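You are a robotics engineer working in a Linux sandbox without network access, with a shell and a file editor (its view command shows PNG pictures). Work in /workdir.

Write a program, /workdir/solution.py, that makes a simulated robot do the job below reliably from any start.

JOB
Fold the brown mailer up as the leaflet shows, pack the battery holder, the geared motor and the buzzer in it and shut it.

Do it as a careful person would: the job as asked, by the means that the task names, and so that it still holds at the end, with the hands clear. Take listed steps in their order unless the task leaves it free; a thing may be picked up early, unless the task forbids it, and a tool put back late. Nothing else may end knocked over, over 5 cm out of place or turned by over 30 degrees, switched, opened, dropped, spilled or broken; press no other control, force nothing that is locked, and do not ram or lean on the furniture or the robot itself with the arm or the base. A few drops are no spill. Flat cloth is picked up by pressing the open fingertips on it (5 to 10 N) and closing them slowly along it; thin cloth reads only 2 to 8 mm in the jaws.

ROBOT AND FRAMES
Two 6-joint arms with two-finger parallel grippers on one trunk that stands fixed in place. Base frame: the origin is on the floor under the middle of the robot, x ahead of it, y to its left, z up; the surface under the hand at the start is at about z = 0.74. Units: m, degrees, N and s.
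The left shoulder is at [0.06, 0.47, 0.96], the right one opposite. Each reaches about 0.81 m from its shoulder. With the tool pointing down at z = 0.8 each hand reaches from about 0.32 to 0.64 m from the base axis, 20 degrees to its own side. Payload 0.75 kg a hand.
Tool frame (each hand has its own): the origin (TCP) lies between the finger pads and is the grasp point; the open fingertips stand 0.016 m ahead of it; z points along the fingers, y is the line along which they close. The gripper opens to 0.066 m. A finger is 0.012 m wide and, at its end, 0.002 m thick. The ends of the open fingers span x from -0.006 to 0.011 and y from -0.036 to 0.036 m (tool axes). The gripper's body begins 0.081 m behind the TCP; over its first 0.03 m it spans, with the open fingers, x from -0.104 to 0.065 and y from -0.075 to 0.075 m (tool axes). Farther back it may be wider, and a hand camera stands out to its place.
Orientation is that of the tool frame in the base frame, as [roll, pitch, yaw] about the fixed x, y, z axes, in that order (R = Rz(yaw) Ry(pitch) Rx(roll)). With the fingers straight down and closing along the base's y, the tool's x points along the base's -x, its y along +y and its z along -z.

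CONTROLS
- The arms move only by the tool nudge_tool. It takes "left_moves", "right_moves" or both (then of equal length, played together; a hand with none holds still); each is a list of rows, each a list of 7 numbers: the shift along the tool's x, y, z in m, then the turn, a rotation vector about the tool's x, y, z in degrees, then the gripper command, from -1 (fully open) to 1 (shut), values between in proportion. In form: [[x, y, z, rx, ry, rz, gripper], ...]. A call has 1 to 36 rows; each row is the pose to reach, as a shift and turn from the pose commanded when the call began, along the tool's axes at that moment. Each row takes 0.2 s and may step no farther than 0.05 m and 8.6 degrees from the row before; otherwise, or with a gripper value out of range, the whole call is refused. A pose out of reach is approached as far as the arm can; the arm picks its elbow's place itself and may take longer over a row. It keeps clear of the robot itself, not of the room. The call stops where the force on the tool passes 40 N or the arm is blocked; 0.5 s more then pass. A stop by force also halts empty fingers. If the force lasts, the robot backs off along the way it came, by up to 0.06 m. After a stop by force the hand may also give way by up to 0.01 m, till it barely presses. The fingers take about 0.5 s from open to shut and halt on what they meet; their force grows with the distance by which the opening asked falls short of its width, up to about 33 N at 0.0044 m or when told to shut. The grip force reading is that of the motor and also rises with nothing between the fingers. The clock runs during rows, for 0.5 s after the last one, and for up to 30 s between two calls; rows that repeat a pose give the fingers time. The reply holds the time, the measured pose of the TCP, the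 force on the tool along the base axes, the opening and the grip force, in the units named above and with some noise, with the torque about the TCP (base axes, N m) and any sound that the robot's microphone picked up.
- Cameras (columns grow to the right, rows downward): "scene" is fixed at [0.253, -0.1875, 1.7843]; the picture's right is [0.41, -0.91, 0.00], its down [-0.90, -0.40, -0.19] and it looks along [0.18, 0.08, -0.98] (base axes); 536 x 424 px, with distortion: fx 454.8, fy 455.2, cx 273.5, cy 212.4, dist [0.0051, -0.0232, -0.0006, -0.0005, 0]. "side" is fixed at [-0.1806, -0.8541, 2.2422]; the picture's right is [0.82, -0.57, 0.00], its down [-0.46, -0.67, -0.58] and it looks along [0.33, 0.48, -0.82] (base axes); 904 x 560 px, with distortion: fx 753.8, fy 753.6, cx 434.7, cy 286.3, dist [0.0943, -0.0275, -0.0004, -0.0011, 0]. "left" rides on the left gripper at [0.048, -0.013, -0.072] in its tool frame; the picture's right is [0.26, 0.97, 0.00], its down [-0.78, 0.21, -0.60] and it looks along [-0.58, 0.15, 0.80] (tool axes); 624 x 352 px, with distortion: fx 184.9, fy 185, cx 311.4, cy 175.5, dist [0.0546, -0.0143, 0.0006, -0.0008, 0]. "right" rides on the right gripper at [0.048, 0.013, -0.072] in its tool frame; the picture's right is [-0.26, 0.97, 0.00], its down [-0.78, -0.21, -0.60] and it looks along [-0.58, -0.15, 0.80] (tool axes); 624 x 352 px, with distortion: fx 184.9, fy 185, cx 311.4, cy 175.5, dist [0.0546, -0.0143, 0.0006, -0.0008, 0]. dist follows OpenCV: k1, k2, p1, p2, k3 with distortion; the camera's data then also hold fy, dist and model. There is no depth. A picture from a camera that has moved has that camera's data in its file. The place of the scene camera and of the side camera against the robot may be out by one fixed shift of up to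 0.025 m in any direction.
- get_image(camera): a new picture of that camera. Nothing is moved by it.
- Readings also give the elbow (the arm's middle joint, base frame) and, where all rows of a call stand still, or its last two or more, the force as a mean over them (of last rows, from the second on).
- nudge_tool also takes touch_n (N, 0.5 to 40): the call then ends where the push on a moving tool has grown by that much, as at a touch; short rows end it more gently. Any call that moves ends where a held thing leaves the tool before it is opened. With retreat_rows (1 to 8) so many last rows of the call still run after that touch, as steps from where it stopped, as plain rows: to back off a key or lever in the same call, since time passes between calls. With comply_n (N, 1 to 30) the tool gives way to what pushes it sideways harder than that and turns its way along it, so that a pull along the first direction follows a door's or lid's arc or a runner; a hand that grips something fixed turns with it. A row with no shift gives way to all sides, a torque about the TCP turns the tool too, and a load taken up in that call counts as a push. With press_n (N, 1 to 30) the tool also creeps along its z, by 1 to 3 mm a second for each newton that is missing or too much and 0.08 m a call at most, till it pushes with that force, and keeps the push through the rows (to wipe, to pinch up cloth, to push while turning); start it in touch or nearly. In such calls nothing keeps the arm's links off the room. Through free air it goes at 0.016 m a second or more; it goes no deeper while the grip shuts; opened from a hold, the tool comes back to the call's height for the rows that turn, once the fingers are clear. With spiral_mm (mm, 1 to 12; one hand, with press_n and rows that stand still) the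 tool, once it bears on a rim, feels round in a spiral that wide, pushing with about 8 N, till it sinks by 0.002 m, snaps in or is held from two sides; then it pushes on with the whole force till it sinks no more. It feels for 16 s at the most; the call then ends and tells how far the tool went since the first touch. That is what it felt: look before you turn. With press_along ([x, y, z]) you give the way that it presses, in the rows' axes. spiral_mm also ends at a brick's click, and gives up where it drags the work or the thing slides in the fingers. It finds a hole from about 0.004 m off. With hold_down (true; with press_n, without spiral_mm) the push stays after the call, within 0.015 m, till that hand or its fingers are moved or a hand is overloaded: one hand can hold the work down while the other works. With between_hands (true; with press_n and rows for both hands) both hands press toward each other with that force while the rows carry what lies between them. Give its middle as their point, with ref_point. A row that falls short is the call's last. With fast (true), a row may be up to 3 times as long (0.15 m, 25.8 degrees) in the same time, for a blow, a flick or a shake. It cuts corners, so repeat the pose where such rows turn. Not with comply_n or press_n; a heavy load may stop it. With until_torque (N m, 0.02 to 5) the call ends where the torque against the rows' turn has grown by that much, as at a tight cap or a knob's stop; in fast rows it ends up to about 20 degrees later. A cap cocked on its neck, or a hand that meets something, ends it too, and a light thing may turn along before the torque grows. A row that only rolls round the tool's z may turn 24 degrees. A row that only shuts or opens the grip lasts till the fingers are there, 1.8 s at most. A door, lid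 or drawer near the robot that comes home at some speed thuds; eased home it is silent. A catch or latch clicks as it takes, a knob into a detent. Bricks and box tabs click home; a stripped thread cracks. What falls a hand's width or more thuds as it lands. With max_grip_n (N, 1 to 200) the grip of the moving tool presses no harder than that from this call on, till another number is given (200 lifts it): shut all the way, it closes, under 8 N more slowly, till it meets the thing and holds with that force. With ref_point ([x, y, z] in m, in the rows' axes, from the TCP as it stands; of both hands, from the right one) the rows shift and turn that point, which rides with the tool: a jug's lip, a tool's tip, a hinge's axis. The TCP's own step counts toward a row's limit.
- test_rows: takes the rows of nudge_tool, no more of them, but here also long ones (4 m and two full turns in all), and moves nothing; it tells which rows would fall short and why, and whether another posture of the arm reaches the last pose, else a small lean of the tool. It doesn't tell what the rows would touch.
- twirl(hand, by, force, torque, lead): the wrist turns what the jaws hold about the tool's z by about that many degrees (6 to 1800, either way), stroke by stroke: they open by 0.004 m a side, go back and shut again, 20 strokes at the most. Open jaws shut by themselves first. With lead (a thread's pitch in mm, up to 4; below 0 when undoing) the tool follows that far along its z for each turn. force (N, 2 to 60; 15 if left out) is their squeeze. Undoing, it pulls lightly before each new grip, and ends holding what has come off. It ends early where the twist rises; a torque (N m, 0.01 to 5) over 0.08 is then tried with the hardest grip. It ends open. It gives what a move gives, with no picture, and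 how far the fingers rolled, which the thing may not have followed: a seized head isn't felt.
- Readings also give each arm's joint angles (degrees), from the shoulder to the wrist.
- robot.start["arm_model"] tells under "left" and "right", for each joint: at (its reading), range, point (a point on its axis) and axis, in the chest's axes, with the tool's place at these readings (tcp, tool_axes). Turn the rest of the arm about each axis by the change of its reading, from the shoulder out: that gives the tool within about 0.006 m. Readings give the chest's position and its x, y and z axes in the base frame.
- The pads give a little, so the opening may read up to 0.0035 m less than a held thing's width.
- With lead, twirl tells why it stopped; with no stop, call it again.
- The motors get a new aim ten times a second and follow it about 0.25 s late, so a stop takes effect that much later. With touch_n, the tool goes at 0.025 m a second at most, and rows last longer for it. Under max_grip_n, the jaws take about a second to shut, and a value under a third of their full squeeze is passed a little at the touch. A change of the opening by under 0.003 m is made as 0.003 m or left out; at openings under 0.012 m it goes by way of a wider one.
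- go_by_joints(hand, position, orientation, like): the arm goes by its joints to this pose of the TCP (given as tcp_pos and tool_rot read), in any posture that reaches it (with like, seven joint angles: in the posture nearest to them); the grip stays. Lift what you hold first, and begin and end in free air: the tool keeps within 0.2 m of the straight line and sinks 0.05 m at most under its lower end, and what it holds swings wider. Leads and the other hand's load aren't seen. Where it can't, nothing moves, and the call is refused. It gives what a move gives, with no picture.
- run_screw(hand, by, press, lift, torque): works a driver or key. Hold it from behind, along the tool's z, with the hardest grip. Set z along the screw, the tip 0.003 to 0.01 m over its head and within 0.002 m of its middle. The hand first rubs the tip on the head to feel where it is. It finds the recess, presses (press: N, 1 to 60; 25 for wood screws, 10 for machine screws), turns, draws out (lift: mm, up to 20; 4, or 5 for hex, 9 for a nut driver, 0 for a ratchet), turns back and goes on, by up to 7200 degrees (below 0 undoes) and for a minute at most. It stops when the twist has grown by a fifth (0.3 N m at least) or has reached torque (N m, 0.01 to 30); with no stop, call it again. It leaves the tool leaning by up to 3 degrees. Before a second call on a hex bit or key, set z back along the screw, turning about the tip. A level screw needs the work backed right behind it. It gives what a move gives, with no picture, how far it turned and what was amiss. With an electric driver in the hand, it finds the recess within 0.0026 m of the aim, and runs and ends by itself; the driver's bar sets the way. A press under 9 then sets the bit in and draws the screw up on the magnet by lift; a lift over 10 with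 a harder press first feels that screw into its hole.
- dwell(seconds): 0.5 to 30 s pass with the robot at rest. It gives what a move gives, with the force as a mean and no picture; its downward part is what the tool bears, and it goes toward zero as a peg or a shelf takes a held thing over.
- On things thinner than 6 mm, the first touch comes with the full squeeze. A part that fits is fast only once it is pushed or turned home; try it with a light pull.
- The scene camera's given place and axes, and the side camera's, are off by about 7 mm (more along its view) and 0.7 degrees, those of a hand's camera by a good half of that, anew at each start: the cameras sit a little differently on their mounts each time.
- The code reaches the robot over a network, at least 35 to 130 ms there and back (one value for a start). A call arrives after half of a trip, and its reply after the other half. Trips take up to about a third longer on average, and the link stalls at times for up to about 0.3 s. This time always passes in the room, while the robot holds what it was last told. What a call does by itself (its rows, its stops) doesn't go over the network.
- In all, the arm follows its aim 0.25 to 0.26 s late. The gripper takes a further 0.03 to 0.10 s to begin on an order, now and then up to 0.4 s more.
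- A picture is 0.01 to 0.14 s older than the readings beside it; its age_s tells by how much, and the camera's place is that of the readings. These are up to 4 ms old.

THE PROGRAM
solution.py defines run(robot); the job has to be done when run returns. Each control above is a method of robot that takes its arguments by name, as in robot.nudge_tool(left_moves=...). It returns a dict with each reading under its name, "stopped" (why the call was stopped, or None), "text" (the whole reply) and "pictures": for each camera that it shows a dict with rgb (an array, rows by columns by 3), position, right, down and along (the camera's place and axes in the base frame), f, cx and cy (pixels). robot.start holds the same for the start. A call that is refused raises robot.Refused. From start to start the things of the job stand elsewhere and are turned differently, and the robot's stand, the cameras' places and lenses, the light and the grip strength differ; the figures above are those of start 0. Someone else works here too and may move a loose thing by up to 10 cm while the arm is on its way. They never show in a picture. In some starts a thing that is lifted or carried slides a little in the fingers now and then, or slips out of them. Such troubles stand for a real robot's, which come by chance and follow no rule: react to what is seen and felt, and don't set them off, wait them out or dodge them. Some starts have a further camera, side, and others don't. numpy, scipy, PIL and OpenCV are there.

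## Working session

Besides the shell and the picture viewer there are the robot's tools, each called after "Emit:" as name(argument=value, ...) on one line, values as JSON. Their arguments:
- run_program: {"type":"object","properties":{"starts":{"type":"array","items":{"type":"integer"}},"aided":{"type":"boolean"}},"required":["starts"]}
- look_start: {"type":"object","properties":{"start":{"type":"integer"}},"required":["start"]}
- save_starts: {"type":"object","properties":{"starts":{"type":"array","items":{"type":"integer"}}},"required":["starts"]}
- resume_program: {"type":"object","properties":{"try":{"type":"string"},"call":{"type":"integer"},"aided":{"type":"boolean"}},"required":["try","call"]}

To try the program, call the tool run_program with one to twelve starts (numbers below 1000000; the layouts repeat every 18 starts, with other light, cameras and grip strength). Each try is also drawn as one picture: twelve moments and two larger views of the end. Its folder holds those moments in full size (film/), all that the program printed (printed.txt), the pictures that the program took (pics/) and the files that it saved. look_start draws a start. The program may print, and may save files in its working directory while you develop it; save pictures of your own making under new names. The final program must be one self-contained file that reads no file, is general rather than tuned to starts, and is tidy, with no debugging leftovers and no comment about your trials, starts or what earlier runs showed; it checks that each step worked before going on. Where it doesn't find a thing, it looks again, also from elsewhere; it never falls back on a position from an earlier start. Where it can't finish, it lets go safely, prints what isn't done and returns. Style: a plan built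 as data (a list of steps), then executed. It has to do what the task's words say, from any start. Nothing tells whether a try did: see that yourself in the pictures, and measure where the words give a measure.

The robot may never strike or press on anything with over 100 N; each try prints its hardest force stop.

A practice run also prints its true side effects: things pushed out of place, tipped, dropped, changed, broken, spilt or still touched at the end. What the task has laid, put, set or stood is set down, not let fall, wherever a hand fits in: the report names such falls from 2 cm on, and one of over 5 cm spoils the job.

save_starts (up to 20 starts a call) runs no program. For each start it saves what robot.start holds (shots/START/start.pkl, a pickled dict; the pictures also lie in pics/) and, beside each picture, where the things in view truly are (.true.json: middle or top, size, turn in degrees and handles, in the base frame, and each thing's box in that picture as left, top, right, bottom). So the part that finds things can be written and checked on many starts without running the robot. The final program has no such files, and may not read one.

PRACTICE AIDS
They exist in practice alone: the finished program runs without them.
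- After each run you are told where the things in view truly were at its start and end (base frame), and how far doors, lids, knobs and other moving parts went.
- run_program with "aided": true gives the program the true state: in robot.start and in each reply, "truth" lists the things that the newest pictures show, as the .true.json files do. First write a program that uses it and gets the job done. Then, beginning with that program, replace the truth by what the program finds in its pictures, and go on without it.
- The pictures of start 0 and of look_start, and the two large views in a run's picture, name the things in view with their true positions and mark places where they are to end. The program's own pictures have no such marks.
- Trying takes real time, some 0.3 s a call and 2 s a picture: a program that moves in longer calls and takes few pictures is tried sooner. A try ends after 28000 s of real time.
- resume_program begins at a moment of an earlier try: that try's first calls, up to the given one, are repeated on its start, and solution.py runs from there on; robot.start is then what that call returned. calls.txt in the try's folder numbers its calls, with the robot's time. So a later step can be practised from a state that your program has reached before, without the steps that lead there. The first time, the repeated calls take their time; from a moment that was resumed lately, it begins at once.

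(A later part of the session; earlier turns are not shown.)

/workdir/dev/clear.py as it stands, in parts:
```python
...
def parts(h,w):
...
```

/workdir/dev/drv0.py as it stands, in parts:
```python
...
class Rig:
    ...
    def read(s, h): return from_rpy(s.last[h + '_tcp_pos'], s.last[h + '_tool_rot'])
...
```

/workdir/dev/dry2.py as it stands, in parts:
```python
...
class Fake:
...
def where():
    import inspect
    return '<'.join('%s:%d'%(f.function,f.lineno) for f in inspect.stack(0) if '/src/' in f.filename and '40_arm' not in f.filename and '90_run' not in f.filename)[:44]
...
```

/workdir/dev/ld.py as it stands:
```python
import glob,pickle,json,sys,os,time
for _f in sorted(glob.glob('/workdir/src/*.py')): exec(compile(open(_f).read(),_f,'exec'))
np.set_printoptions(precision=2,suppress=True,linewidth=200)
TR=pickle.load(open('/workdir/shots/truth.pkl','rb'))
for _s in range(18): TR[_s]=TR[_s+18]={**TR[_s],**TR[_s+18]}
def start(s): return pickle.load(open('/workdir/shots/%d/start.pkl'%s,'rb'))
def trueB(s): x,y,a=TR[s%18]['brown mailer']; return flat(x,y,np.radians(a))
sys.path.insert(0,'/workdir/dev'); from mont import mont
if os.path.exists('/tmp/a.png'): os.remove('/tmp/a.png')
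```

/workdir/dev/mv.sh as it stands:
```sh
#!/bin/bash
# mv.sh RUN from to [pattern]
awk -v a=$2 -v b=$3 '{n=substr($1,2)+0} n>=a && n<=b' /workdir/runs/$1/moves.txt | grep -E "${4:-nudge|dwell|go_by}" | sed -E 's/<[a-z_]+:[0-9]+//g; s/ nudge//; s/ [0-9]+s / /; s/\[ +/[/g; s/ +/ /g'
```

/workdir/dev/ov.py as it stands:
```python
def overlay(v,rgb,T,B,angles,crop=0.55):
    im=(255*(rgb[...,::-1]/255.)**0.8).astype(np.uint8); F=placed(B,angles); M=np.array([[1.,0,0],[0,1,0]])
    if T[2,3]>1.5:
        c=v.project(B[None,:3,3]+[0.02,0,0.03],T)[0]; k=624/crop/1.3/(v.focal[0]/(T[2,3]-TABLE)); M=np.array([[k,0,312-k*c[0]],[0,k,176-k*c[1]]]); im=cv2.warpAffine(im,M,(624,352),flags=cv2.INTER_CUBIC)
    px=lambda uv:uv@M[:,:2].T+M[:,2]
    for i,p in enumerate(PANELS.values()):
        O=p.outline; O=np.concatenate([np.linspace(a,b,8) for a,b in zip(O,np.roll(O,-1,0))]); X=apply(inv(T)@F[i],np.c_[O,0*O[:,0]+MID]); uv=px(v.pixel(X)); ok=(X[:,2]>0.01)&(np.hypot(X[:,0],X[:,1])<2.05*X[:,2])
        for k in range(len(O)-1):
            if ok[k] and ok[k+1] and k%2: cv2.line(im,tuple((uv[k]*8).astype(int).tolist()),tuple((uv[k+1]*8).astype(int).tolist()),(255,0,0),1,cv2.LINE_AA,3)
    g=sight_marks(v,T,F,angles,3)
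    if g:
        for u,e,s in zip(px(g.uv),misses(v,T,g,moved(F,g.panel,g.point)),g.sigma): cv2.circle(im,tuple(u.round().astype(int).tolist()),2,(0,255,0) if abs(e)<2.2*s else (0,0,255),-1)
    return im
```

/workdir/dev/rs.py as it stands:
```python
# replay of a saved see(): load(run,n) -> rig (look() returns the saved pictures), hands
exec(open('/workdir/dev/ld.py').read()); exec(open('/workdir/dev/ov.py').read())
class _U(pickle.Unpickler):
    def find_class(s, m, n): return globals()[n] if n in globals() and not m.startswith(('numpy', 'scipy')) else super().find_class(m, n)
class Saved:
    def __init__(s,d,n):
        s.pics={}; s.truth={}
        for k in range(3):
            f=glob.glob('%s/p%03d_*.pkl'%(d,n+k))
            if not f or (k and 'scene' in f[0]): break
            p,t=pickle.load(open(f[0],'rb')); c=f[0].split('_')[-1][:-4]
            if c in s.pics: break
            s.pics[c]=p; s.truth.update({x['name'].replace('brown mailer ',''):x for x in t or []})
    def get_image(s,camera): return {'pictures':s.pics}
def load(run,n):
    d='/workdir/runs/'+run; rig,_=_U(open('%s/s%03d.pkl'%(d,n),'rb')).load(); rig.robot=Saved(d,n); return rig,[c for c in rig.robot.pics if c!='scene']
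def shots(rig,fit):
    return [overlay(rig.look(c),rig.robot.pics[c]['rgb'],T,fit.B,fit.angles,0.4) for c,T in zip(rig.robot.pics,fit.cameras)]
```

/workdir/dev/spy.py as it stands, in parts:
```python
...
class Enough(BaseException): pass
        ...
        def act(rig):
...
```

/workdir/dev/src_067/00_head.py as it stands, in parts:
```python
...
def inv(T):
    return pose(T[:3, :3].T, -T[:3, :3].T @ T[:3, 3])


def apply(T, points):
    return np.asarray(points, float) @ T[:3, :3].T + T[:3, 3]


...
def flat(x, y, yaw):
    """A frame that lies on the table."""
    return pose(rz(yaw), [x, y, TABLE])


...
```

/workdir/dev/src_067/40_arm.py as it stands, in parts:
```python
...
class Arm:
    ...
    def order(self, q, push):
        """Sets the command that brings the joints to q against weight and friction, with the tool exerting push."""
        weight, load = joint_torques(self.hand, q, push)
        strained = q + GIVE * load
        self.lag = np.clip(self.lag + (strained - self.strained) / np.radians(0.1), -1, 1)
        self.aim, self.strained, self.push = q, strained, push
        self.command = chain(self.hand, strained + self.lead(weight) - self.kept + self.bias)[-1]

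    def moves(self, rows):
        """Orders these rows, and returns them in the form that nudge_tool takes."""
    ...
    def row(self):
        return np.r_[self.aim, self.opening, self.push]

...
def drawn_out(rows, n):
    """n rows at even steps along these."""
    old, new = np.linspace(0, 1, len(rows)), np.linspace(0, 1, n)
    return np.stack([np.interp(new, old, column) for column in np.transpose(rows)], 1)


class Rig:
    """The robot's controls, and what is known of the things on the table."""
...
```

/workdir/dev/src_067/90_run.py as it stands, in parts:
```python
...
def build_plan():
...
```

```bash
cd /workdir; cat > dev/dry3.py <<'EOF'
# hand-to-hand clearance in the robot's own (flawed) model.  usage: dry3.py first last limit_mm runs...
import sys; _a=sys.argv[1:]; sys.argv=sys.argv[:1]; exec(open('/workdir/dev/dry2.py').read()); exec(open('/workdir/dev/rs.py').read().split('\n',2)[2])
from collections import defaultdict
RES=defaultdict(dict)
def gapHH(H):
    best=(9,'')
    if np.linalg.norm(H['left'][0][:3,3]-H['right'][0][:3,3])>0.33: return best
    for pn,(E,pts) in H['left'][1].items():
        Q=apply(inv(H['right'][0])@H['left'][0],pts)
        for qn,(E2,_) in H['right'][1].items(): best=min(best,(sdf(E2,Q).min(),pn+'/'+qn))
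    return best
def play(rig,paths,**kw):
    n=max(map(len,paths.values())); import copy; A={h:copy.copy(a) for h,a in rig.arms.items()}; best=(9,'')
    rows={h:drawn_out([a.row(),*paths.get(h,[])],n+1) for h,a in A.items()}; seq=[]
    for k in range(1,n+1):
        H={}
        for h,a in A.items(): a.order(rows[h][k,:6],rows[h][k,7:]); H[h]=(a.command,parts(h,rows[h][k,6]))
        g=gapHH(H); seq.append(g[0]); best=min(best,(*g,k))
    key=(STEP,where()[:30]); RES[key][RUN]=min(RES[key].get(RUN,(9,)),best)
    if os.environ.get('SEQ') and os.environ['SEQ'] in key[1]: print(RUN,key,np.round(np.array(seq[:12])*1e3))
    _play(rig,paths,**kw)
Rig.play=play
def find_thing(view,name,window=None): return RIG.things.get(name,flat(0.3,0.4,0)),1
if _a:
  for RUN in _a[3:]:
    RIG,_=_U(open('/workdir/runs/%s/ck%02d.pkl'%(RUN,int(_a[0])),'rb')).load(); RIG.robot=Fake(0); RUN=RUN.split('start')[1]
    for STEP,st in list(enumerate(build_plan()))[int(_a[0]):int(_a[1])+1]:
        try: st.act(RIG)
        except Trouble as e: print(RUN,STEP,e)
  for k,d in RES.items():
    m=min(d.values())
    if m[0]<float(_a[2])*1e-3: print(*k,m[1:],' '.join('%s:%.0f'%(r,g[0]*1e3) for r,g in d.items()))
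EOF
time SEQ=roll_side:28 python3 dev/dry3.py 4 19 25 $(ls runs | grep 067_) 2>&1 | cut -c1-220 | grep -v "(12," | tail -60
```

```text
   slid buzzer [ 0.28 -0.43] [ 0.34 -0.43]
   slid battery holder [0.3  0.46] [0.34 0.46]
   slid buzzer [ 0.65 -0.19] [ 0.55 -0.27]
   slid battery holder [0.23 0.26] [0.34 0.3 ]
   slid buzzer [ 0.65 -0.16] [ 0.55 -0.3 ]
   slid geared motor [ 0.3  -0.43] [ 0.34 -0.43]
   slid battery holder [0.25 0.38] [0.34 0.38]
   slid buzzer [ 0.26 -0.42] [ 0.34 -0.42]
   slid buzzer [ 0.3 -0.4] [ 0.34 -0.4 ]
   slid battery holder [0.24 0.41] [0.34 0.41]
   slid buzzer [ 0.62 -0.18] [ 0.55 -0.3 ]
6 pin:23<fold_front:140 ('fin-/rail', 8) 36:27 38:35 40:42 42:31 43:31 44:35 45:45 47:27 49:24 51:39 52:38 53:26
6 fold_front:142 ('fin-/rail', 23) 36:-9 38:-8 40:3 42:-5 43:-6 44:-7 45:5 47:7 49:-0 51:-8 52:15 53:-8
6 fold_front:144 ('fin-/rail', 2) 36:-10 38:-3 40:8 42:-3 43:-3 44:-2 45:9 47:14 49:1 51:-5 52:14 53:-2
11 roll_side:268<fold_side:323 ('hump/rail', 13) 36:9 38:12 40:13 42:1 43:11 44:9 45:7 47:0 49:-3 51:17 52:17 53:16
11 roll_side:269<fold_side:323 ('hump/block', 1) 36:27 38:25 40:27 42:11 43:24 44:21 45:27 47:10 49:13 51:24 52:30 53:23
11 roll_side:272<fold_side:323 ('hump/block', 3) 36:21 38:25 40:27 42:11 43:24 44:21 45:24 47:10 49:13 51:24 52:30 53:23
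11 roll_side:278<fold_side:323 ('hump/rail', 8) 36:6 38:10 40:5 42:-0 43:9 44:7 45:4 47:-3 49:-6 51:15 52:16 53:14
12 prebend_side:234<fold_side:320 ('fin-/hump', 6) 36:46 38:26 40:24 42:28 43:25 44:28 45:27 47:19 49:24 51:27 52:32 53:31
12 roll_side:268<fold_side:323 ('block/hump', 19) 36:20 38:2 40:7 42:5 43:2 44:2 45:9 47:-0 49:5 51:2 52:10 53:6
12 roll_side:269<fold_side:323 ('block/hump', 1) 36:25 38:17 40:19 42:10 43:17 44:12 45:20 47:5 49:11 51:19 52:19 53:14
12 roll_side:272<fold_side:323 ('block/hump', 3) 36:25 38:17 40:19 42:10 43:17 44:12 45:20 47:5 49:11 51:19 52:19 53:14
12 roll_side:278<fold_side:323 ('rail/hump', 6) 36:17 38:1 40:3 42:3 43:0 44:0 45:6 47:-2 49:2 51:-2 52:7 53:4
16 sweep_flap:196<fold_wing:105 ('hump/fin+', 19) 36:12 38:28 40:27 42:15 43:29 44:26 45:28 47:21 49:17 51:27 52:36 53:40
16 sweep_flap:198<fold_wing:105 ('hump/fin+', 2) 36:11 38:32 40:35 42:22 43:33 44:28 45:34 47:27 49:20 51:29 52:36 53:36
17 sweep_flap:196<fold_wing:105 ('root-/hump', 23) 36:38 38:19 40:28 42:24 43:16 44:19 45:25 47:15 49:18 51:23 52:16 53:2
17 sweep_flap:198<fold_wing:105 ('root-/hump', 1) 36:39 38:16 40:31 42:25 43:13 44:15 45:29 47:17 49:24 51:20 52:13 53:-3
real	1m20.383s
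user	1m19.207s
sys	0m0.367s
```

```bash
cd /workdir; grep -h "heard" runs/067_*/log.txt | sed -E 's/\[[0-9]+\] //' | sort | uniq -c; sed -n '/STEP 13/,/STEP 14/p' runs/067_start44/log.txt | cut -c1-200; dev/mv.sh 067_start44 299 307; echo; sed -n '/STEP 15/,/STEP 16/p' runs/067_start49/log.txt | cut -c1-200; dev/mv.sh 067_start49 362 370; cat src/60_table.py
```

```text
     12    lock_side:1562<fold_side:1597: heard: click, click
     11    roll_side:1545<fold_side:1596: heard: click, click
STEP 13 pack the battery holder call 298 t=765
 [299] covered 0
 [301] battery holder 0.93 (0.453 0.262 -105.0) err(2.0 1.0 2.3)
 [303] battery holder 0.94 (0.454 0.261 -110.0) err(2.8 1.8 -2.7)
   [305] settle:880<pack:1669: stopped in row 2 (left hand): the force on the tool passed its limit at 40 N (the readings are from after the stop); the commanded pose is now the measured one
   TROUBLE [305] stopped in row 2 (left hand): the force on the tool passed its limit at 40 N (the readings are from after the stop); the commanded pose is now the mea ['pack:1669', 'settle:880', 'pla
 [318] watch:1285 (0.371 0.001 -91.5) err(-1.8 1.0 -0.2) 271/351,270/356 
 [321] covered 0
AGAIN 13 pack the battery holder call 321 t=793
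 [322] covered 0
 [325] battery holder 0.92 (0.453 0.263 -110.0) err(1.5 -0.1 -2.7)
 [327] battery holder 0.94 (0.453 0.262 -105.0) err(2.3 0.7 2.3)
 [333] battery holder 0.94 (0.452 0.304 -105.0) err(1.3 2.2 1.3)
 [335] battery holder 0.94 (0.451 0.303 -105.0) err(2.6 1.5 1.3)
 [341] pack:1673 (0.372 0.002 -91.5) err(-2.3 1.9 -0.2) 150/178 
 [351] covered 2048
STEP 14 pack the geared motor call 351 t=850
[300] hover_over:1208 | l [-292.6 111.8 75.9] off[-0.5 -0. 0.9] F[-4 -7 1] w66.0
[302] hover_over:1208 | l [-261.3 80.5 74. ] off[-0.7 -1.4 -1. ] F[5 9 -3] w66.0
[304] pack:1668 | l [-266.9 103. 52.7] off[-7.3 20.6 22.7] F[-6 4 25] w66.0
[305] settle:880 | l [-270.2 103.4 51.9] off[-10.6 21. 21.9] F[-4 -5 0] w66.0
[306] retrace:835 | l [-257.9 85.9 79.5] off[2.7 4. 4.5] F[1 0 -6] w66.0 | r [242.7 1.7 108.3] off[0.3 -0.7 -1.7] F[-1 2 0] w66.0
[307] withdraw:1832 | l [-251.1 85.7 138.2] off[2.1 3.7 3.8] F[0 -1 -5] w66.0

STEP 15 pack the buzzer call 362 t=921
 [363] covered 3676
 [365] buzzer 0.90 (0.378 -0.521 -85.0) err(0.8 -2.1 178.8)
   TROUBLE [369] the buzzer is not in the fingers ['pack:1671', 'carry:1659']
 [380] watch:1285 (0.369 0.003 -90.8) err(0.3 -1.1 0.0) 303/413 
 [383] covered 3672
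AGAIN 15 pack the buzzer call 383 t=950
 [384] covered 3620
 [387] buzzer 0.86 (0.283 -0.524 -80.0) err(-4.8 -4.6 -175.2)
 [389] buzzer 0.89 (0.281 -0.519 -85.0) err(-0.1 -2.5 179.8)
 [395] buzzer 0.88 (0.332 -0.520 -95.0) err(-0.0 -3.5 172.8)
 [397] buzzer 0.91 (0.331 -0.519 -90.0) err(0.5 -2.5 177.8)
 [402] pack:1673 (0.369 0.004 -90.5) err(-0.0 -0.9 0.2) 184/286 
 [411] covered 5136
STEP 16 fold the right wing call 411 t=1005
[364] hover_over:1208 | r [527.7 15.6 74.7] off[-0.1 -1. -0.3] F[0 -2 4] w65.8
[366] pack:1668 | r [523.7 13.1 31. ] off[0.5 -1. 1. ] F[0 1 4] w65.8
[367] settle:880 | r [523.1 13.7 29.4] off[-0.2 -0.4 -0.6] F[0 -5 4] w65.8
[368] pack:1670 | r [523.6 12.6 4.3] off[0.4 -1.4 -0.7] F[1 -1 3] w57.4
[369] carry:1656 | r [523.4 12.8 3.8] off[0.1 -1.2 -1.2] F[0 -2 1] w0.0
[370] retrace:835 | l [-240.8 0.9 111. ] off[0.1 0.6 1. ] F[-2 -6 1] w66.0 | r [523.7 14.7 3.9] off[0.4 0.6 -1.1] F[0 0 0] w0.0
# ---------------------------------------------------------------- making room on the table

def squared(B):
    """The box frame turned by quarters, so that its X points to the robot's right."""
    return B @ pose(rz(-np.pi / 2 * np.round((heading(B) - SQUARE) / (np.pi / 2))))


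def side_of(y):
    return 'left' if y > 0 else 'right'


def lid_side(rig):
    return side_of(rig.B[1, 1])


def margin(rig, points):
    """How far points lie within the free part of the table."""
    return (points[..., :2] @ rig.table[:, :2].T - rig.table[:, 2]).min(-1)


def radius(hand, points):
    return np.linalg.norm(points[..., :2] - SHOULDER[hand][:2], axis=-1)


def strain(hand, W, wrists):
    """By how much the worst of a wrist's places, given with X toward its own side, is out of its range."""
    points = apply(W, [(OWN[hand] * X, Y, 0) for X, Y in wrists])
    return max(0, radius(hand, points).max() - REACH, CLEAR_OF_TRUNK - points[:, 0].min())


def station(rig, x, y, wrists, feet, one_wrist=((0.3, 0),)):
    """The squared frame nearest to x and y at which the wrists reach their places and the feet are on the table."""
    def cost(place):
        W = flat(*place)
        faults = (sum(strain(hand, W, wrists) for hand in HANDS) + min(strain(hand, W, one_wrist) for hand in HANDS)
                  + 0.5 * max(0, -margin(rig, apply(W, [(s * X, Y, 0) for X, Y in feet for s in (1, -1)])).min()))
        return 20 * faults + np.linalg.norm((place - ideal) * [1, 1, 0.2])

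    ideal = np.array([x, y, SQUARE])
    shifts = product(np.arange(-0.04, 0.075, 0.005), np.arange(-0.1, 0.105, 0.01), np.radians(np.arange(-18, 19, 3)))
    return flat(*min((ideal + shift for shift in shifts), key=cost))


BEHIND_LID = ((0.33, 0.25),)


def choose_stations(rig):
    """Where to fold the front wall, with the lid pointing to the nearer side, and where to do the rest."""
    s = OWN[lid_side(rig)]
    sideways = station(rig, 0.35, 0.05 * s, [(0.06, 0.014), (0.45, -0.04)], [(0.05, -0.05), (0.055, SIDE_END)])
    rig.sideways = sideways @ pose(rz(-s * np.pi / 2))
    rig.bench = station(rig, 0.37, 0, [(0.43, -0.02), (0.32, -0.07), (0.075, -0.11), (0, -0.035)],
                        [(0.05, -0.045), (0.16, -0.02)], BEHIND_LID)


def lid_hand(rig):
    """The hand that gets behind the lid more easily."""
    return min(('right', 'left'), key=lambda hand: strain(hand, rig.bench, BEHIND_LID))


def pressing(hand, point, height, force=0.0, toward=(0, 0)):
    """Shut fingertips over a point, set to press and drag; the tool leans as the trunk and the reach demand."""
    wrist = point + [np.interp(point[0], [0.2, 0.36], [0.09, 0]), -0.07 * OWN[hand]]
    wrist -= unit(wrist - SHOULDER[hand][:2]) * max(0, radius(hand, wrist) - REACH + 0.02)
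    ahead, left = (point - wrist) / 0.215
    own = np.array([[0, -OWN[hand]], [1, 0]])
    along = [*own @ [ahead, left], -np.sqrt(max(1 - ahead ** 2 - left ** 2, 0.3))]
    return stop(hand, flat(*point, SQUARE), height * EZ, along, push=force * np.r_[0.5 * own @ unit(toward), -1])


def drag(rig, tracks, height, force):
    """Presses each hand's fingertips on what lies at the start of its track, and draws that along."""
    def ends(i, *stages):
        return {hand: [pressing(hand, track[i], height + up, press) for up, press in stages]
                for hand, track in tracks.items()}

    rig.fly(ends(0, (0.04, 0), (0.009, 0)))
    rig.both(ends(0, (0.001, 0), (0, force)), 0.004)
    rig.both({hand: [pressing(hand, b, height, force, b - a) for a, b in zip(track, track[1:])]
              for hand, track in tracks.items()}, 0.008)
    rig.both(ends(-1, (0, force), (0.001, 0), (0.06, 0)), 0.015)
    for hand in tracks:
        rig.arms[hand].in_free_air()


def distance_to_track(points, a, b):
    share = np.clip(((points - a) * (b - a)).sum(-1) / (((b - a) ** 2).sum(-1) + 1e-9), 0, 1)
    return np.linalg.norm(a + share[..., None] * (b - a) - points, axis=-1)


def room(rig, points):
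    """How far points lie outside all that the blank and the fingers will sweep over."""
    shares = np.linspace(0, 1, 9)
    swept = [apply(between(rig.B, rig.sideways, share), CORNERS) for share in shares]
    swept += [apply(between(rig.sideways, rig.bench, share), CORNERS[CORNERS[:, 1] < 0.13]) for share in shares]
    swept += [apply(rig.sideways, [(0, 0.35, 0)]), apply(rig.bench, [(-0.3, -0.02, 0), (0.3, -0.02, 0)])]
    hull = cv2.convexHull(np.concatenate(swept)[:, :2].astype(np.float32))
    return np.array([-cv2.pointPolygonTest(hull, tuple(map(float, point)), True) for point in points])


def handiness(B, points):
    """How far points lie within the patch from which an upright hand can pick things up beside the box at B."""
    return np.min([0.55 - np.minimum(*(radius(hand, points) for hand in HANDS)), points[:, 0] - 0.31,
                   np.abs((points - B[:2, 3]) @ B[:2, 0]) - 0.27], 0)


def free_spots(rig, name):
    """The places, nearest first, to which a thing can be slid in a straight line."""
    here = rig.things[name][:2, 3]
    spots = Grid((0.3, -0.52), (0.7, 0.53), 0.01).points.reshape(-1, 2)
    ok = (margin(rig, spots) > 0.045) & (radius(side_of(here[1]), spots) < 0.68) & (spots[:, 1] * here[1] > 0)
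    for other in set(rig.things) - {name}:
        there = rig.things[other][:2, 3]
        ok &= np.linalg.norm(spots - there, axis=1) > 0.1
        ok &= distance_to_track(there, here, spots) > min(0.07, np.linalg.norm(there - here) - 0.001)
    return spots[ok][np.argsort(np.linalg.norm(spots[ok] - here, axis=1))]


def hover_over(rig, name, above):
    """Brings a hand over a thing and looks at it from there, following if it has been moved. Returns the hand."""
    hand = side_of(rig.things[name][1, 3])
    for _ in range(3):
        believed = rig.things[name][:2, 3]
        rig.fly({hand: above(hand, rig.things[name])._replace(width=OPEN)})
        place, likeness = find_thing(rig.look(hand), name, (believed - 0.16, believed + 0.16))
        if likeness < LIKE_ENOUGH:
            break
        rig.things[name] = place
        if np.linalg.norm(place[:2, 3] - believed) < 0.02:
            return hand
    del rig.things[name]
    raise Trouble(f'the {name} is no longer where it was')


def slide(rig, name, choose):
    """Slides a thing over the table to the one of its free spots that choose picks."""
    def above(hand, place):
        return pressing(hand, place[:2, 3], 0.08)

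    hand = hover_over(rig, name, above)
    place = rig.things[name]
    top = apply(place, [THINGS[name].top, 0, 0])[:2]
    drag(rig, {hand: np.linspace(top, choose(free_spots(rig, name)), 9)}, 0.018, 8)
    rig.things[name] = flat(*rig.arms[hand].tool()[:2, 3], heading(place))
    hover_over(rig, name, above)


def in_the_way(rig):
    return [name for name in THINGS if name not in rig.things or room(rig, [rig.things[name][:2, 3]])[0] < 0.04]


def make_room(rig):
    def choose(spots):
        clear = np.minimum(room(rig, spots), 0.065)
        if not (clear > 0.045).any():
            raise Trouble('there is no room beside the mailer')
        return spots[np.argmax(clear + 0.005 * (handiness(rig.bench, spots) > 0.02))]

    find_things(rig)
    for name in sorted(in_the_way(rig), key=lambda name: -abs(rig.things[name][1, 3])):
        slide(rig, name, choose)


def turn_blank(rig):
    """Drags the flat blank round with both hands, a part of the way at a time."""
    def stage():
        share = min(1, np.radians(35) / (abs(heading(inv(rig.B) @ rig.sideways)) + 1e-9))
        return [between(rig.B, rig.sideways, k) for k in np.linspace(0, share, 7)]

    def tracks(places):
        forward = np.clip(0.28 - rig.B[0, 3], 0, 0.08)
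        spots = {hand: np.clip([forward, -0.13 * OWN[hand], 0] @ places[3][:3, :3], [-0.13, -0.1, 0], [0.13, 0.11, 0])
                 for hand in HANDS}
        return {hand: [apply(B, spot)[:2] for B in places] for hand, spot in spots.items()}

    for _ in range(6):
        rig.fly({hand: pressing(hand, track[0], 0.06) for hand, track in tracks(stage()).items()})
        confirm(rig)
        drag(rig, tracks(stage()), 2 * MID, 15)
        rig.B = stage()[-1]
        see(rig)
        if lies_sideways(rig):
            return watch(rig)


def lies_sideways(rig):
    return close(rig.B, rig.sideways, 0.012, 4)
```

```bash
cd /workdir; sed -n '/STEP 14/,/STEP 15/p' runs/067_start40/log.txt | cut -c1-120; grep motor runs/067_start40/log.txt | head -4; sed -n '/STEP 13/,/STEP 14/p' runs/067_start45/log.txt | cut -c1-120;  sed -n '/STEP 4/,/STEP 5/p' runs/067_start45/log.txt | cut -c1-160; dev/mv.sh 067_start45 70 130; sed -n 1,45p src/10_card.py
```

```text
STEP 14 pack the geared motor call 311 t=811
 [312] covered 1964
 [314] geared motor 0.92 (0.524 -0.230 140.0) err(4.9 -0.4 -0.1)
   TROUBLE [314] the geared motor lies awkwardly ['pack:1666', 'hover_over:1208', 'above:1643']
 [325] watch:1285 (0.413 0.016 -81.4) err(2.6 0.5 -0.5) 281/379 tuck=14(13)
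 [328] covered 1980
AGAIN 14 pack the geared motor call 328 t=834
 [329] covered 1928
 [331] geared motor 0.90 (0.527 -0.232 145.0) err(1.0 -0.4 4.9)
 [337] geared motor 0.90 (0.540 -0.266 145.0) err(0.8 -0.8 4.9)
 [339] geared motor 0.94 (0.538 -0.264 140.0) err(4.0 -0.8 -0.1)
 [346] pack:1673 (0.415 0.014 -81.3) err(4.2 1.4 -0.5) 213/280 
 [356] covered 3324
STEP 15 pack the buzzer call 356 t=886
 [44] geared motor 0.88 (0.557 -0.250 145.0) err(-2.6 -0.5 -1.1)
STEP 14 pack the geared motor call 311 t=811
 [314] geared motor 0.92 (0.524 -0.230 140.0) err(4.9 -0.4 -0.1)
   TROUBLE [314] the geared motor lies awkwardly ['pack:1666', 'hover_over:1208', 'above:1643']
STEP 13 pack the battery holder call 315 t=833
 [316] covered 0
 [318] battery holder 0.90 (0.255 0.382 -70.0) err(3.0 -3.3 3.3)
 [324] battery holder 0.93 (0.298 0.379 -50.0) err(1.2 -3.3 2.3)
 [326] battery holder 0.93 (0.298 0.379 -50.0) err(1.1 -2.6 2.3)
   TROUBLE [326] the battery holder lies awkwardly ['pack:1666', 'hover_over:1208', 'above:1643']
 [337] watch:1285 (0.371 -0.001 -90.3) err(-1.2 -0.6 -0.0) 275/356 
 [340] covered 0
AGAIN 13 pack the battery holder call 340 t=866
 [341] covered 0
 [343] battery holder 0.93 (0.297 0.380 -50.0) err(0.1 -3.1 2.3)
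 [349] battery holder 0.95 (0.305 0.379 -50.0) err(1.5 -3.4 2.3)
 [351] battery holder 0.94 (0.306 0.380 -50.0) err(1.4 -2.7 2.3)
 [353] battery holder 0.91 (0.305 0.379 -50.0) err(1.9 -3.7 2.3)
 [360] pack:1673 (0.372 0.001 -90.6) err(-2.5 -0.2 -0.3) 180/253 
 [371] covered 1780
STEP 14 pack the geared motor call 371 t=922
STEP 4 pry the tuck up call 75 t=142
 [77] pry_tuck:1355 (0.351 -0.051 -2.1) err(0.4 0.0 0.2) 305/321 
 [91] pry_tuck:1367 (0.352 -0.051 -2.7) err(-0.2 0.4 0.6) 461/476 
AGAIN 4 pry the tuck up call 93 t=183
 [95] pry_tuck:1355 (0.352 -0.051 -2.7) err(0.3 0.2 0.6) 313/320 
 [110] pry_tuck:1367 (0.353 -0.069 -3.6) err(0.6 -0.1 -0.4) 443/465,443/465 tuck=4(4)
AGAIN 4 pry the tuck up call 112 t=223
 [114] pry_tuck:1355 (0.354 -0.069 -3.6) err(1.1 -0.3 -0.3) 311/319 
 [129] pry_tuck:1367 (0.352 -0.076 -3.6) err(0.4 -0.2 0.6) 449/468,449/468 tuck=11(11)
STEP 5 raise the back wall call 131 t=264
[72] watch:1284 | l [0.7 328.9 268.9] off[0.7 -1.1 -1.1] F[2 -1 -4] w65.9 | r [0.3 -239.9 109.4] off[0.3 0.1 -0.6] F[7 2 -4] w65.9
[76] pry_tuck:1354 | l [-1.9 271. 53.2] off[-1.9 -0.9 1.2] F[-5 3 3] w65.9
[79] pry_tuck:1356 | l [-2.5 272.1 13. ] off[-2.5 0.1 -1. ] F[0 -1 3] w65.9
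[80] pry_tuck:1357 | l [-2.8 272.4 5.2] off[-2.8 0.4 -0.8] F[-1 1 3] w65.9
[81] settle:880 | l [-0.9 272. 5.7] off[-0.9 0.1 -0.3] F[-5 3 3] w65.9
[82] settle:880 | l [-0.1 270.9 6.2] off[-0.1 -1. 0.2] F[-4 3 2] w65.9
[83] settle:880 | l [-0.5 271.4 6.1] off[-0.5 -0.6 0.1] F[0 -1 2] w65.9
[84] pry_tuck:1359 | l [-0.8 273.2 0.6] off[-0.8 1.2 -1.4] F[2 -3 20] w65.9
[85] pry_tuck:1362 | l [-1.3 272.2 0.9] off[-1.3 0.2 -1.1] F[0 0 18] w61.3
[86] pry_tuck:1362 | l [-1.1 272.3 2.4] off[-1.1 0.3 -1.3] F[-3 7 16] w61.0
[87] pry_tuck:1362 | l [-1.2 272.1 4.1] off[-1.2 0.1 -1.4] F[-4 8 18] w60.8
[88] pry_tuck:1362 | l [-1.1 271.8 6.2] off[-1.1 0.2 -1.5] F[-3 7 17] w60.8
[89] pry_tuck:1362 | l [-6. 264.7 6.8] off[-6. -6.3 -4.4] F[-1 1 11] w38.9
[90] leave:846 | l [0.3 271.3 43.9] off[0.3 -0.6 -1.2] F[0 0 -6] w65.9
[94] pry_tuck:1354 | l [-0.5 272.5 50.8] off[-0.5 0.5 -1.2] F[7 -5 -3] w65.9
[97] pry_tuck:1356 | l [-0.5 274.3 15.9] off[-0.5 2.3 1.9] F[0 -1 3] w65.9
[98] pry_tuck:1357 | l [-0.5 274.1 6.5] off[-0.5 2.1 0.5] F[0 1 4] w65.9
[99] settle:880 | l [0.7 273.2 5.5] off[0.7 1.2 -0.5] F[-4 4 3] w65.9
[100] settle:880 | l [-1. 271.9 5.3] off[-1. -0.1 -0.7] F[5 -3 -4] w65.9
[101] settle:880 | l [-1.7 272.2 4.5] off[-1.7 0.2 -1.5] F[6 -4 -5] w65.9
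[102] pry_tuck:1359 | l [-2.2 272.2 1.1] off[-2.2 0.3 -0.9] F[0 -1 22] w65.9
[103] pry_tuck:1362 | l [-2.2 271.2 0.9] off[-2.2 -0.8 -1.1] F[3 -2 23] w62.6
[104] pry_tuck:1362 | l [-2.1 271.1 2.6] off[-2.1 -0.9 -1.1] F[-6 8 22] w62.4
[105] pry_tuck:1362 | l [-2.4 270.9 4. ] off[-2.4 -1. -1.5] F[-6 9 23] w62.4
[106] pry_tuck:1362 | l [-2.2 270.5 6.6] off[-2.2 -1.1 -1.1] F[-5 8 20] w62.1
[107] pry_tuck:1362 | l [-1.9 269.9 9.4] off[-1.9 -1.1 -1.7] F[-5 9 20] w61.8
[108] pry_tuck:1362 | l [-8.6 257.6 10.5] off[-8.6 -9.3 -10.1] F[1 -1 3] w27.5
[109] leave:846 | l [-0.4 269.4 46.9] off[-0.4 -2.1 -1.6] F[1 0 -6] w65.9
[113] pry_tuck:1354 | l [-0.2 272.9 51.6] off[-0.2 0.9 -0.5] F[7 -5 -4] w65.9
[116] pry_tuck:1356 | l [-1. 272.6 15.4] off[-1. 0.6 1.4] F[1 0 4] w65.9
[117] pry_tuck:1357 | l [-1.4 272.9 6.7] off[-1.4 0.9 0.7] F[-1 1 3] w65.9
[118] settle:880 | l [0.4 271.1 5.8] off[0.4 -0.8 -0.2] F[2 -1 3] w65.9
[119] settle:880 | l [1.1 272. 5.8] off[1.1 -0. -0.2] F[-5 4 1] w65.9
[120] settle:880 | l [1.2 272.1 6.4] off[1.2 0.1 0.4] F[-5 5 2] w65.9
[121] pry_tuck:1359 | l [0.1 273. 0.7] off[0.1 1. -1.3] F[3 -3 19] w65.9
[122] pry_tuck:1362 | l [-0.4 272. 0.8] off[-0.4 0. -1.2] F[1 -2 19] w61.6
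[123] pry_tuck:1362 | l [-0.4 271.6 2.3] off[-0.4 -0.4 -1.4] F[-3 6 18] w61.3
[124] pry_tuck:1362 | l [-0.6 271.6 4.1] off[-0.6 -0.3 -1.4] F[-3 7 18] w61.3
[125] pry_tuck:1362 | l [-0.3 271.2 6.3] off[-0.3 -0.4 -1.5] F[-5 9 19] w61.0
[126] pry_tuck:1362 | l [-0.3 271.3 9.2] off[-0.3 0.4 -1.9] F[0 5 19] w59.4
[127] pry_tuck:1362 | l [-0.6 267. 18. ] off[-0.6 0.1 -2.6] F[-2 7 19] w59.1
[128] leave:846 | l [-0.6 271.1 48. ] off[-0.6 -0.5 -0.5] F[0 -1 -6] w65.6
# ---------------------------------------------------------------- the mailer's shape

MID = 0.0015                       # half the card's thickness
WALL_Y, WALL_HEIGHT = 0.059, 0.068  # the creases of the front and back walls, and the walls' height
SIDE_X, INNER_X, SIDE_END = 0.0983, 0.1732, 0.24
TUCK_Y, TUCK_END = 0.241, 0.303

Panel = namedtuple('Panel', 'parent pin axis outline')


def cut_panels():
    """The panels of the flat blank, each with the crease by which it hangs on its parent."""
    def mirrored(half):
        return np.r_[half, (np.array(half) * [-1, 1])[::-1]]

    cuts = {  # millimetres: parent, a point of the crease, the way the panel lies from it, outline
        'base': (None, (0, 0), (0, 0), mirrored([(98.3, -59), (98.3, 59)])),
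        'front': ('base', (0, -59), (0, -1), mirrored([(3, -116.5), (9, -121), (11, -127), (95, -127), (95, -59)])),
        'back': ('base', (0, 59), (0, 1), mirrored([(95, 59), (95, 127)])),
        'lid': ('back', (0, 127), (0, 1), mirrored([(87.5, 127), (87.5, 241)])),
        'tuck': ('lid', (0, 241), (0, 1), mirrored([(81.5, 241), (81.5, 288), (77, 298), (66, 303)]))}
    ear = np.array([(95, 62), (145, 62), (148, 65), (148, 111.5), (124, 124), (95, 124.5)])
    right_half = {
        'outer': ('base', 98.3, [(98.3, -60), (166.3, -60), (166.3, 60), (98.3, 60)]),
        'top': ('outer', 166.3, [(166.3, -57), (173.2, -57), (173.2, 57), (166.3, 57)]),
        'inner': ('top', 173.2, [(173.2, -57), (240, -53), (240, 53), (173.2, 57)]),
        'front ear': ('front', 95, (ear * [1, -1])[::-1]),
        'back ear': ('back', 95, ear),
        'wing': ('lid', 87.5, [(87.5, 130), (100, 132.5), (113, 141), (128, 156), (144, 180), (144.3, 213),
                               (87.5, 236)])}
    for (side, s), (name, (parent, x, outline)) in product(OWN.items(), right_half.items()):
        parent = f'{side} {parent}' if parent in right_half else parent
        cuts[f'{side} {name}'] = (parent, (s * x, 0), (s, 0), (np.array(outline) * [s, 1])[::s])
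    return {name: Panel(parent, np.r_[np.array(pin) * 1e-3, MID], np.cross([*lies, 0], EZ), outline * 1e-3)
            for name, (parent, pin, lies, outline) in cuts.items()}


PANELS = cut_panels()
NAMES = list(PANELS)
CREASES = NAMES[1:]
CORNERS = np.concatenate([np.c_[p.outline, np.zeros(len(p.outline))] for p in PANELS.values()])


def lineage(name):
    return [] if name == 'base' else [name] + lineage(PANELS[name].parent)
```

```bash
cd /workdir; for d in runs/065_* runs/067_*; do echo -n "$(basename $d): "; grep -E "nudge pry_tuck" $d/moves.txt | grep -v w65 | grep -v w66 | sed -E 's/.*\| (.) .* F\[ *([-0-9]+) +([-0-9]+) +([-0-9]+)\] w(.*)/\1 \5(\2,\3,\4)/' | tr '\n' ' ' | sed -E 's/ [lr] / /g'; echo; done; dev/mv.sh 067_start45 317 323;  dev/mv.sh 067_start45 342 348; dev/mv.sh 067_start40 330 336
```

```text
065_start0: r 63.0(-5,-4,22) 62.8(4,7,21) 62.6(4,8,20) 62.6(4,8,21) 62.2(3,7,20) 37.8(2,6,10) 63.4(-4,-4,23) 63.4(4,7,20) 63.2(3,7,20) 62.8(3,7,20) 59.2(2,7,20) 59.0(2,8,19) 
065_start1: r 63.6(-1,-2,21) 63.6(2,6,18) 63.2(4,8,20) 60.5(3,8,18) 60.1(4,9,20) 59.3(2,10,20) 
065_start15: l 62.5(5,-3,20) 62.5(-4,7,18) 62.3(-3,7,18) 62.1(-3,7,18) 60.4(-3,10,22) 59.3(-1,7,18) 
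065_start3: r 63.1(-2,-2,22) 63.1(3,7,18) 62.8(3,7,18) 62.8(4,8,20) 60.1(4,8,20) 59.2(4,9,21) 
065_start4: l 62.6(2,-2,24) 62.6(-6,8,20) 62.6(-5,8,21) 62.2(-4,8,20) 61.9(-5,8,18) 8.5(-7,6,2) 
065_start5: l 63.0(-1,-1,24) 62.9(-6,8,24) 62.7(-6,8,22) 62.6(-5,9,23) 62.3(-5,8,24) 58.9(-4,11,23) 
065_start7: l 61.7(-2,0,22) 61.7(-4,8,21) 61.4(-6,9,22) 61.2(-3,9,20) 61.2(-4,9,20) 59.3(-4,9,21) 
065_start9: l 60.3(-1,0,18) 60.0(-5,8,21) 59.8(-5,7,18) 59.8(-5,8,19) 59.6(-4,9,21) 59.1(-6,11,19) 
067_start36: r 62.9(-2,-2,19) 62.9(3,7,18) 61.9(2,6,17) 61.9(3,7,18) 59.0(3,9,19) 59.0(3,9,20) 
067_start38: l 63.7(0,-1,21) 63.7(-5,7,21) 63.3(-5,8,22) 63.3(-4,6,20) 62.6(-3,8,20) 59.2(-2,10,22) 
067_start40: l 62.7(3,-3,21) 62.7(-3,6,19) 62.3(-3,6,19) 60.0(-4,7,19) 59.7(-5,8,20) 58.9(-3,8,19) 
067_start42: r 62.4(1,1,23) 62.1(5,8,23) 62.1(4,8,25) 61.8(3,8,22) 61.4(3,9,23) 59.2(3,9,23) 
067_start43: l 62.4(4,-3,24) 62.2(-4,8,18) 62.2(-3,7,19) 62.0(-4,8,20) 61.7(-3,7,20) 59.2(-2,8,20) 
067_start44: l 61.8(4,-3,20) 61.5(-3,6,21) 61.5(-3,7,21) 61.5(-3,8,21) 61.2(-3,8,19) 59.1(-4,9,23) 
067_start45: l 61.3(0,0,18) 61.0(-3,7,16) 60.8(-4,8,18) 60.8(-3,7,17) 38.9(-1,1,11) 62.6(3,-2,23) 62.4(-6,8,22) 62.4(-6,9,23) 62.1(-5,8,20) 61.8(-5,9,20) 27.5(1,-1,3) 61.6(1,-2,19) 61.3(-3,6,18) 61.3(-3,7,18) 61.0(-5,9,19) 59.4(0,5,19) 59.1(-2,7,19) 
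067_start47: r 63.3(-2,-1,21) 63.1(4,7,20) 63.0(5,7,20) 62.8(5,9,20) 62.5(5,8,19) 48.6(2,6,13) 
067_start49: r 64.1(-2,-1,20) 63.8(3,6,18) 63.6(2,6,18) 63.6(3,7,20) 62.4(3,7,19) 59.3(3,10,20) 
067_start51: l 62.8(1,-1,23) 62.4(-4,8,20) 62.4(-4,7,21) 62.4(-4,8,20) 61.6(-4,8,21) 22.8(-4,3,3) 64.4(2,-3,20) 64.4(-2,5,18) 62.0(-2,6,17) 59.2(-2,8,19) 59.2(-3,7,18) 59.2(-3,9,20) 
067_start52: r 64.3(1,1,24) 64.0(5,7,21) 63.8(4,7,20) 63.6(5,7,22) 63.4(5,7,22) 0.4(1,1,2) 
067_start53: l 63.2(2,-2,21) 63.0(-3,7,19) 62.8(-4,8,20) 62.6(-2,7,20) 62.5(-3,8,21) 58.1(-3,10,20) 
[317] hover_over:1208 | l [-383.8 -120.2 79.7] off[-0.7 -0.6 -0.3] F[0 6 -5] w65.9
[319] drag:1161 | l [-382.4 -121.3 27.2] off[-0.2 -2.2 0.2] F[0 2 3] w0.0
[320] drag:1162 | l [-382.4 -121.8 18.3] off[-0.3 -2.8 0.3] F[0 1 9] w0.0
[321] drag:1163 | l [-382.4 -30.4 17.8] off[-1.8 3.1 -0.2] F[0 -4 3] w0.0
[322] drag:1165 | l [-379.3 -34.1 78.7] off[1.3 -0.5 0.7] F[0 0 -6] w0.0
[323] hover_over:1208 | l [-383.4 -30.2 80. ] off[0.8 -0.5 -0. ] F[0 0 -4] w65.6
[342] hover_over:1208 | l [-380.2 -75.7 80.4] off[-0.8 -0.7 0.4] F[1 7 -4] w65.6
[344] drag:1161 | l [-380.4 -76.9 27.9] off[-0.5 -0.9 0.9] F[0 1 3] w0.0
[345] drag:1162 | l [-380.4 -77.8 17.8] off[-0.5 -1.8 -0.2] F[2 1 8] w0.0
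[346] drag:1163 | l [-382.1 -30.6 17.2] off[-1.7 2.7 -0.8] F[-1 -4 4] w0.0
[347] drag:1165 | l [-379.7 -33.1 77.5] off[0.7 0.2 -0.5] F[1 1 -6] w0.0
[348] hover_over:1208 | l [-385.3 -28.7 80.1] off[-0.5 0.1 0.1] F[0 0 -7] w65.9
[330] hover_over:1208 | r [260.7 71.9 82.2] off[1.3 -0.3 2.2] F[3 -11 1] w65.7
[332] drag:1161 | r [271.2 84.7 29.2] off[0.6 1.2 2.2] F[0 1 3] w0.0
[333] drag:1162 | r [271.2 84.6 19.5] off[0.5 1.2 1.5] F[0 2 13] w0.0
[334] drag:1163 | r [310.5 93.8 19.5] off[7.6 1.3 1.5] F[-1 -9 8] w0.0
[335] drag:1165 | r [302.7 92. 76.4] off[-0.3 -0.5 -1.6] F[0 2 -5] w0.0
[336] hover_over:1208 | r [308.1 94.2 80.6] off[-0.1 -0.5 0.6] F[1 -4 -1] w66.1
```

```bash
cd /workdir; cat > dev/slides.py <<'EOF'
import re,glob,sys,numpy as np
for d in sorted(sum((glob.glob('/workdir/runs/%s_*'%r) for r in sys.argv[1:]),[])):
    L=[l for l in open(d+'/moves.txt') if 'drag' in l and '<slide' in l]
    seen={int(m[0]):(m[1],np.array([float(m[2]),float(m[3])])) for m in re.findall(r'\[(\d+)\] ([a-z ]+) [01]\.\d\d \(([-.\d]+) ([-.\d]+)',open(d+'/log.txt').read())}
    for i in range(0,len(L)-3,4):
        P=[np.array(re.findall(r'-?\d+\.?\d*',l.split('|')[1]),float) for l in L[i:i+4]]; n=int(L[i][1:].split(']')[0])
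        a=seen[max(k for k in seen if k<n)]; b=seen[min(k for k in seen if k>n)]
        print(d[-7:],a[0][:3],a[1],'finger %.0f thing %.0f'%(np.linalg.norm((P[2]-P[1])[:2]),1e3*np.linalg.norm(b[1]-a[1])),'z %.1f %.1f F %d %d'%(P[1][2],P[2][2],P[1][8],P[2][8]))
EOF
python3 dev/slides.py 065 067
```

```text
_start0 gea [ 0.434 -0.39 ] finger 98 thing 98 z 19.1 19.8 F 14 6
_start0 bat [0.371 0.273] finger 87 thing 85 z 18.5 18.6 F 12 8
_start1 bat [0.512 0.188] finger 113 thing 106 z 19.0 19.4 F 10 1
_start1 gea [ 0.267 -0.377] finger 88 thing 87 z 20.7 18.8 F 25 12
start15 gea [ 0.603 -0.032] finger 280 thing 314 z 21.6 19.9 F 12 4
_start3 gea [ 0.38  -0.286] finger 74 thing 71 z 18.0 17.8 F 11 7
_start4 buz [ 0.484 -0.156] finger 184 thing 140 z 11.0 9.4 F 1 3
_start4 buz [ 0.622 -0.184] finger 43 thing 37 z 18.7 19.5 F 11 6
_start5 bat [0.272 0.312] finger 85 thing 77 z 19.9 19.0 F 16 12
_start5 buz [ 0.485 -0.224] finger 84 thing 79 z 19.1 19.8 F 11 10
_start5 gea [ 0.685 -0.187] finger 232 thing 230 z 23.9 22.6 F 12 3
start36 gea [ 0.433 -0.39 ] finger 101 thing 100 z 18.8 19.2 F 12 3
start36 bat [0.371 0.274] finger 84 thing 83 z 18.9 18.8 F 13 8
start38 bat [0.473 0.184] finger 117 thing 115 z 18.4 19.3 F 12 1
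start38 buz [ 0.284 -0.43 ] finger 60 thing 56 z 19.2 18.6 F 20 5
start40 buz [ 0.484 -0.156] finger 177 thing 171 z 17.4 19.2 F 12 10
start40 bat [0.303 0.464] finger 40 thing 39 z 18.7 18.4 F 9 6
start40 gea [ 0.527 -0.232] finger 40 thing 36 z 19.5 19.5 F 13 8
start40 buz [ 0.651 -0.188] finger 131 thing 127 z 19.0 17.9 F 12 0
start42 bat [0.516 0.185] finger 114 thing 113 z 18.7 19.9 F 12 0
start43 bat [0.23  0.261] finger 120 thing 114 z 20.8 18.8 F 21 9
start43 buz [ 0.654 -0.164] finger 174 thing 168 z 18.9 17.9 F 10 2
start44 bat [0.449 0.233] finger 71 thing 70 z 17.9 17.9 F 10 7
start44 bat [0.453 0.262] finger 43 thing 42 z 17.7 18.3 F 11 2
start44 gea [ 0.307 -0.422] finger 44 thing 45 z 21.4 20.4 F 25 16
start45 bat [0.255 0.382] finger 91 thing 43 z 18.3 17.8 F 9 3
start45 bat [0.297 0.38 ] finger 47 thing 8 z 17.8 17.2 F 8 4
start45 buz [ 0.258 -0.414] finger 83 thing 84 z 18.9 18.4 F 19 9
start47 bat [0.278 0.257] finger 125 thing 123 z 20.0 19.9 F 22 5
start49 bat [0.505 0.194] finger 108 thing 105 z 19.6 20.0 F 12 2
start49 buz [ 0.281 -0.519] finger 63 thing 51 z 18.3 18.2 F 14 3
start51 gea [ 0.603 -0.035] finger 280 thing 311 z 21.5 20.0 F 14 3
start51 gea [ 0.603 -0.035] finger 2 thing 311 z 27.8 18.7 F 3 16
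start51 bat [0.244 0.409] finger 1 thing 83 z 29.2 19.0 F 3 10
start52 buz [ 0.423 -0.322] finger 88 thing 80 z 16.5 15.8 F 9 6
start52 bat [0.428 0.282] finger 52 thing 51 z 19.6 20.0 F 15 9
start53 buz [ 0.589 -0.151] finger 158 thing 153 z 17.1 17.2 F 11 0
```

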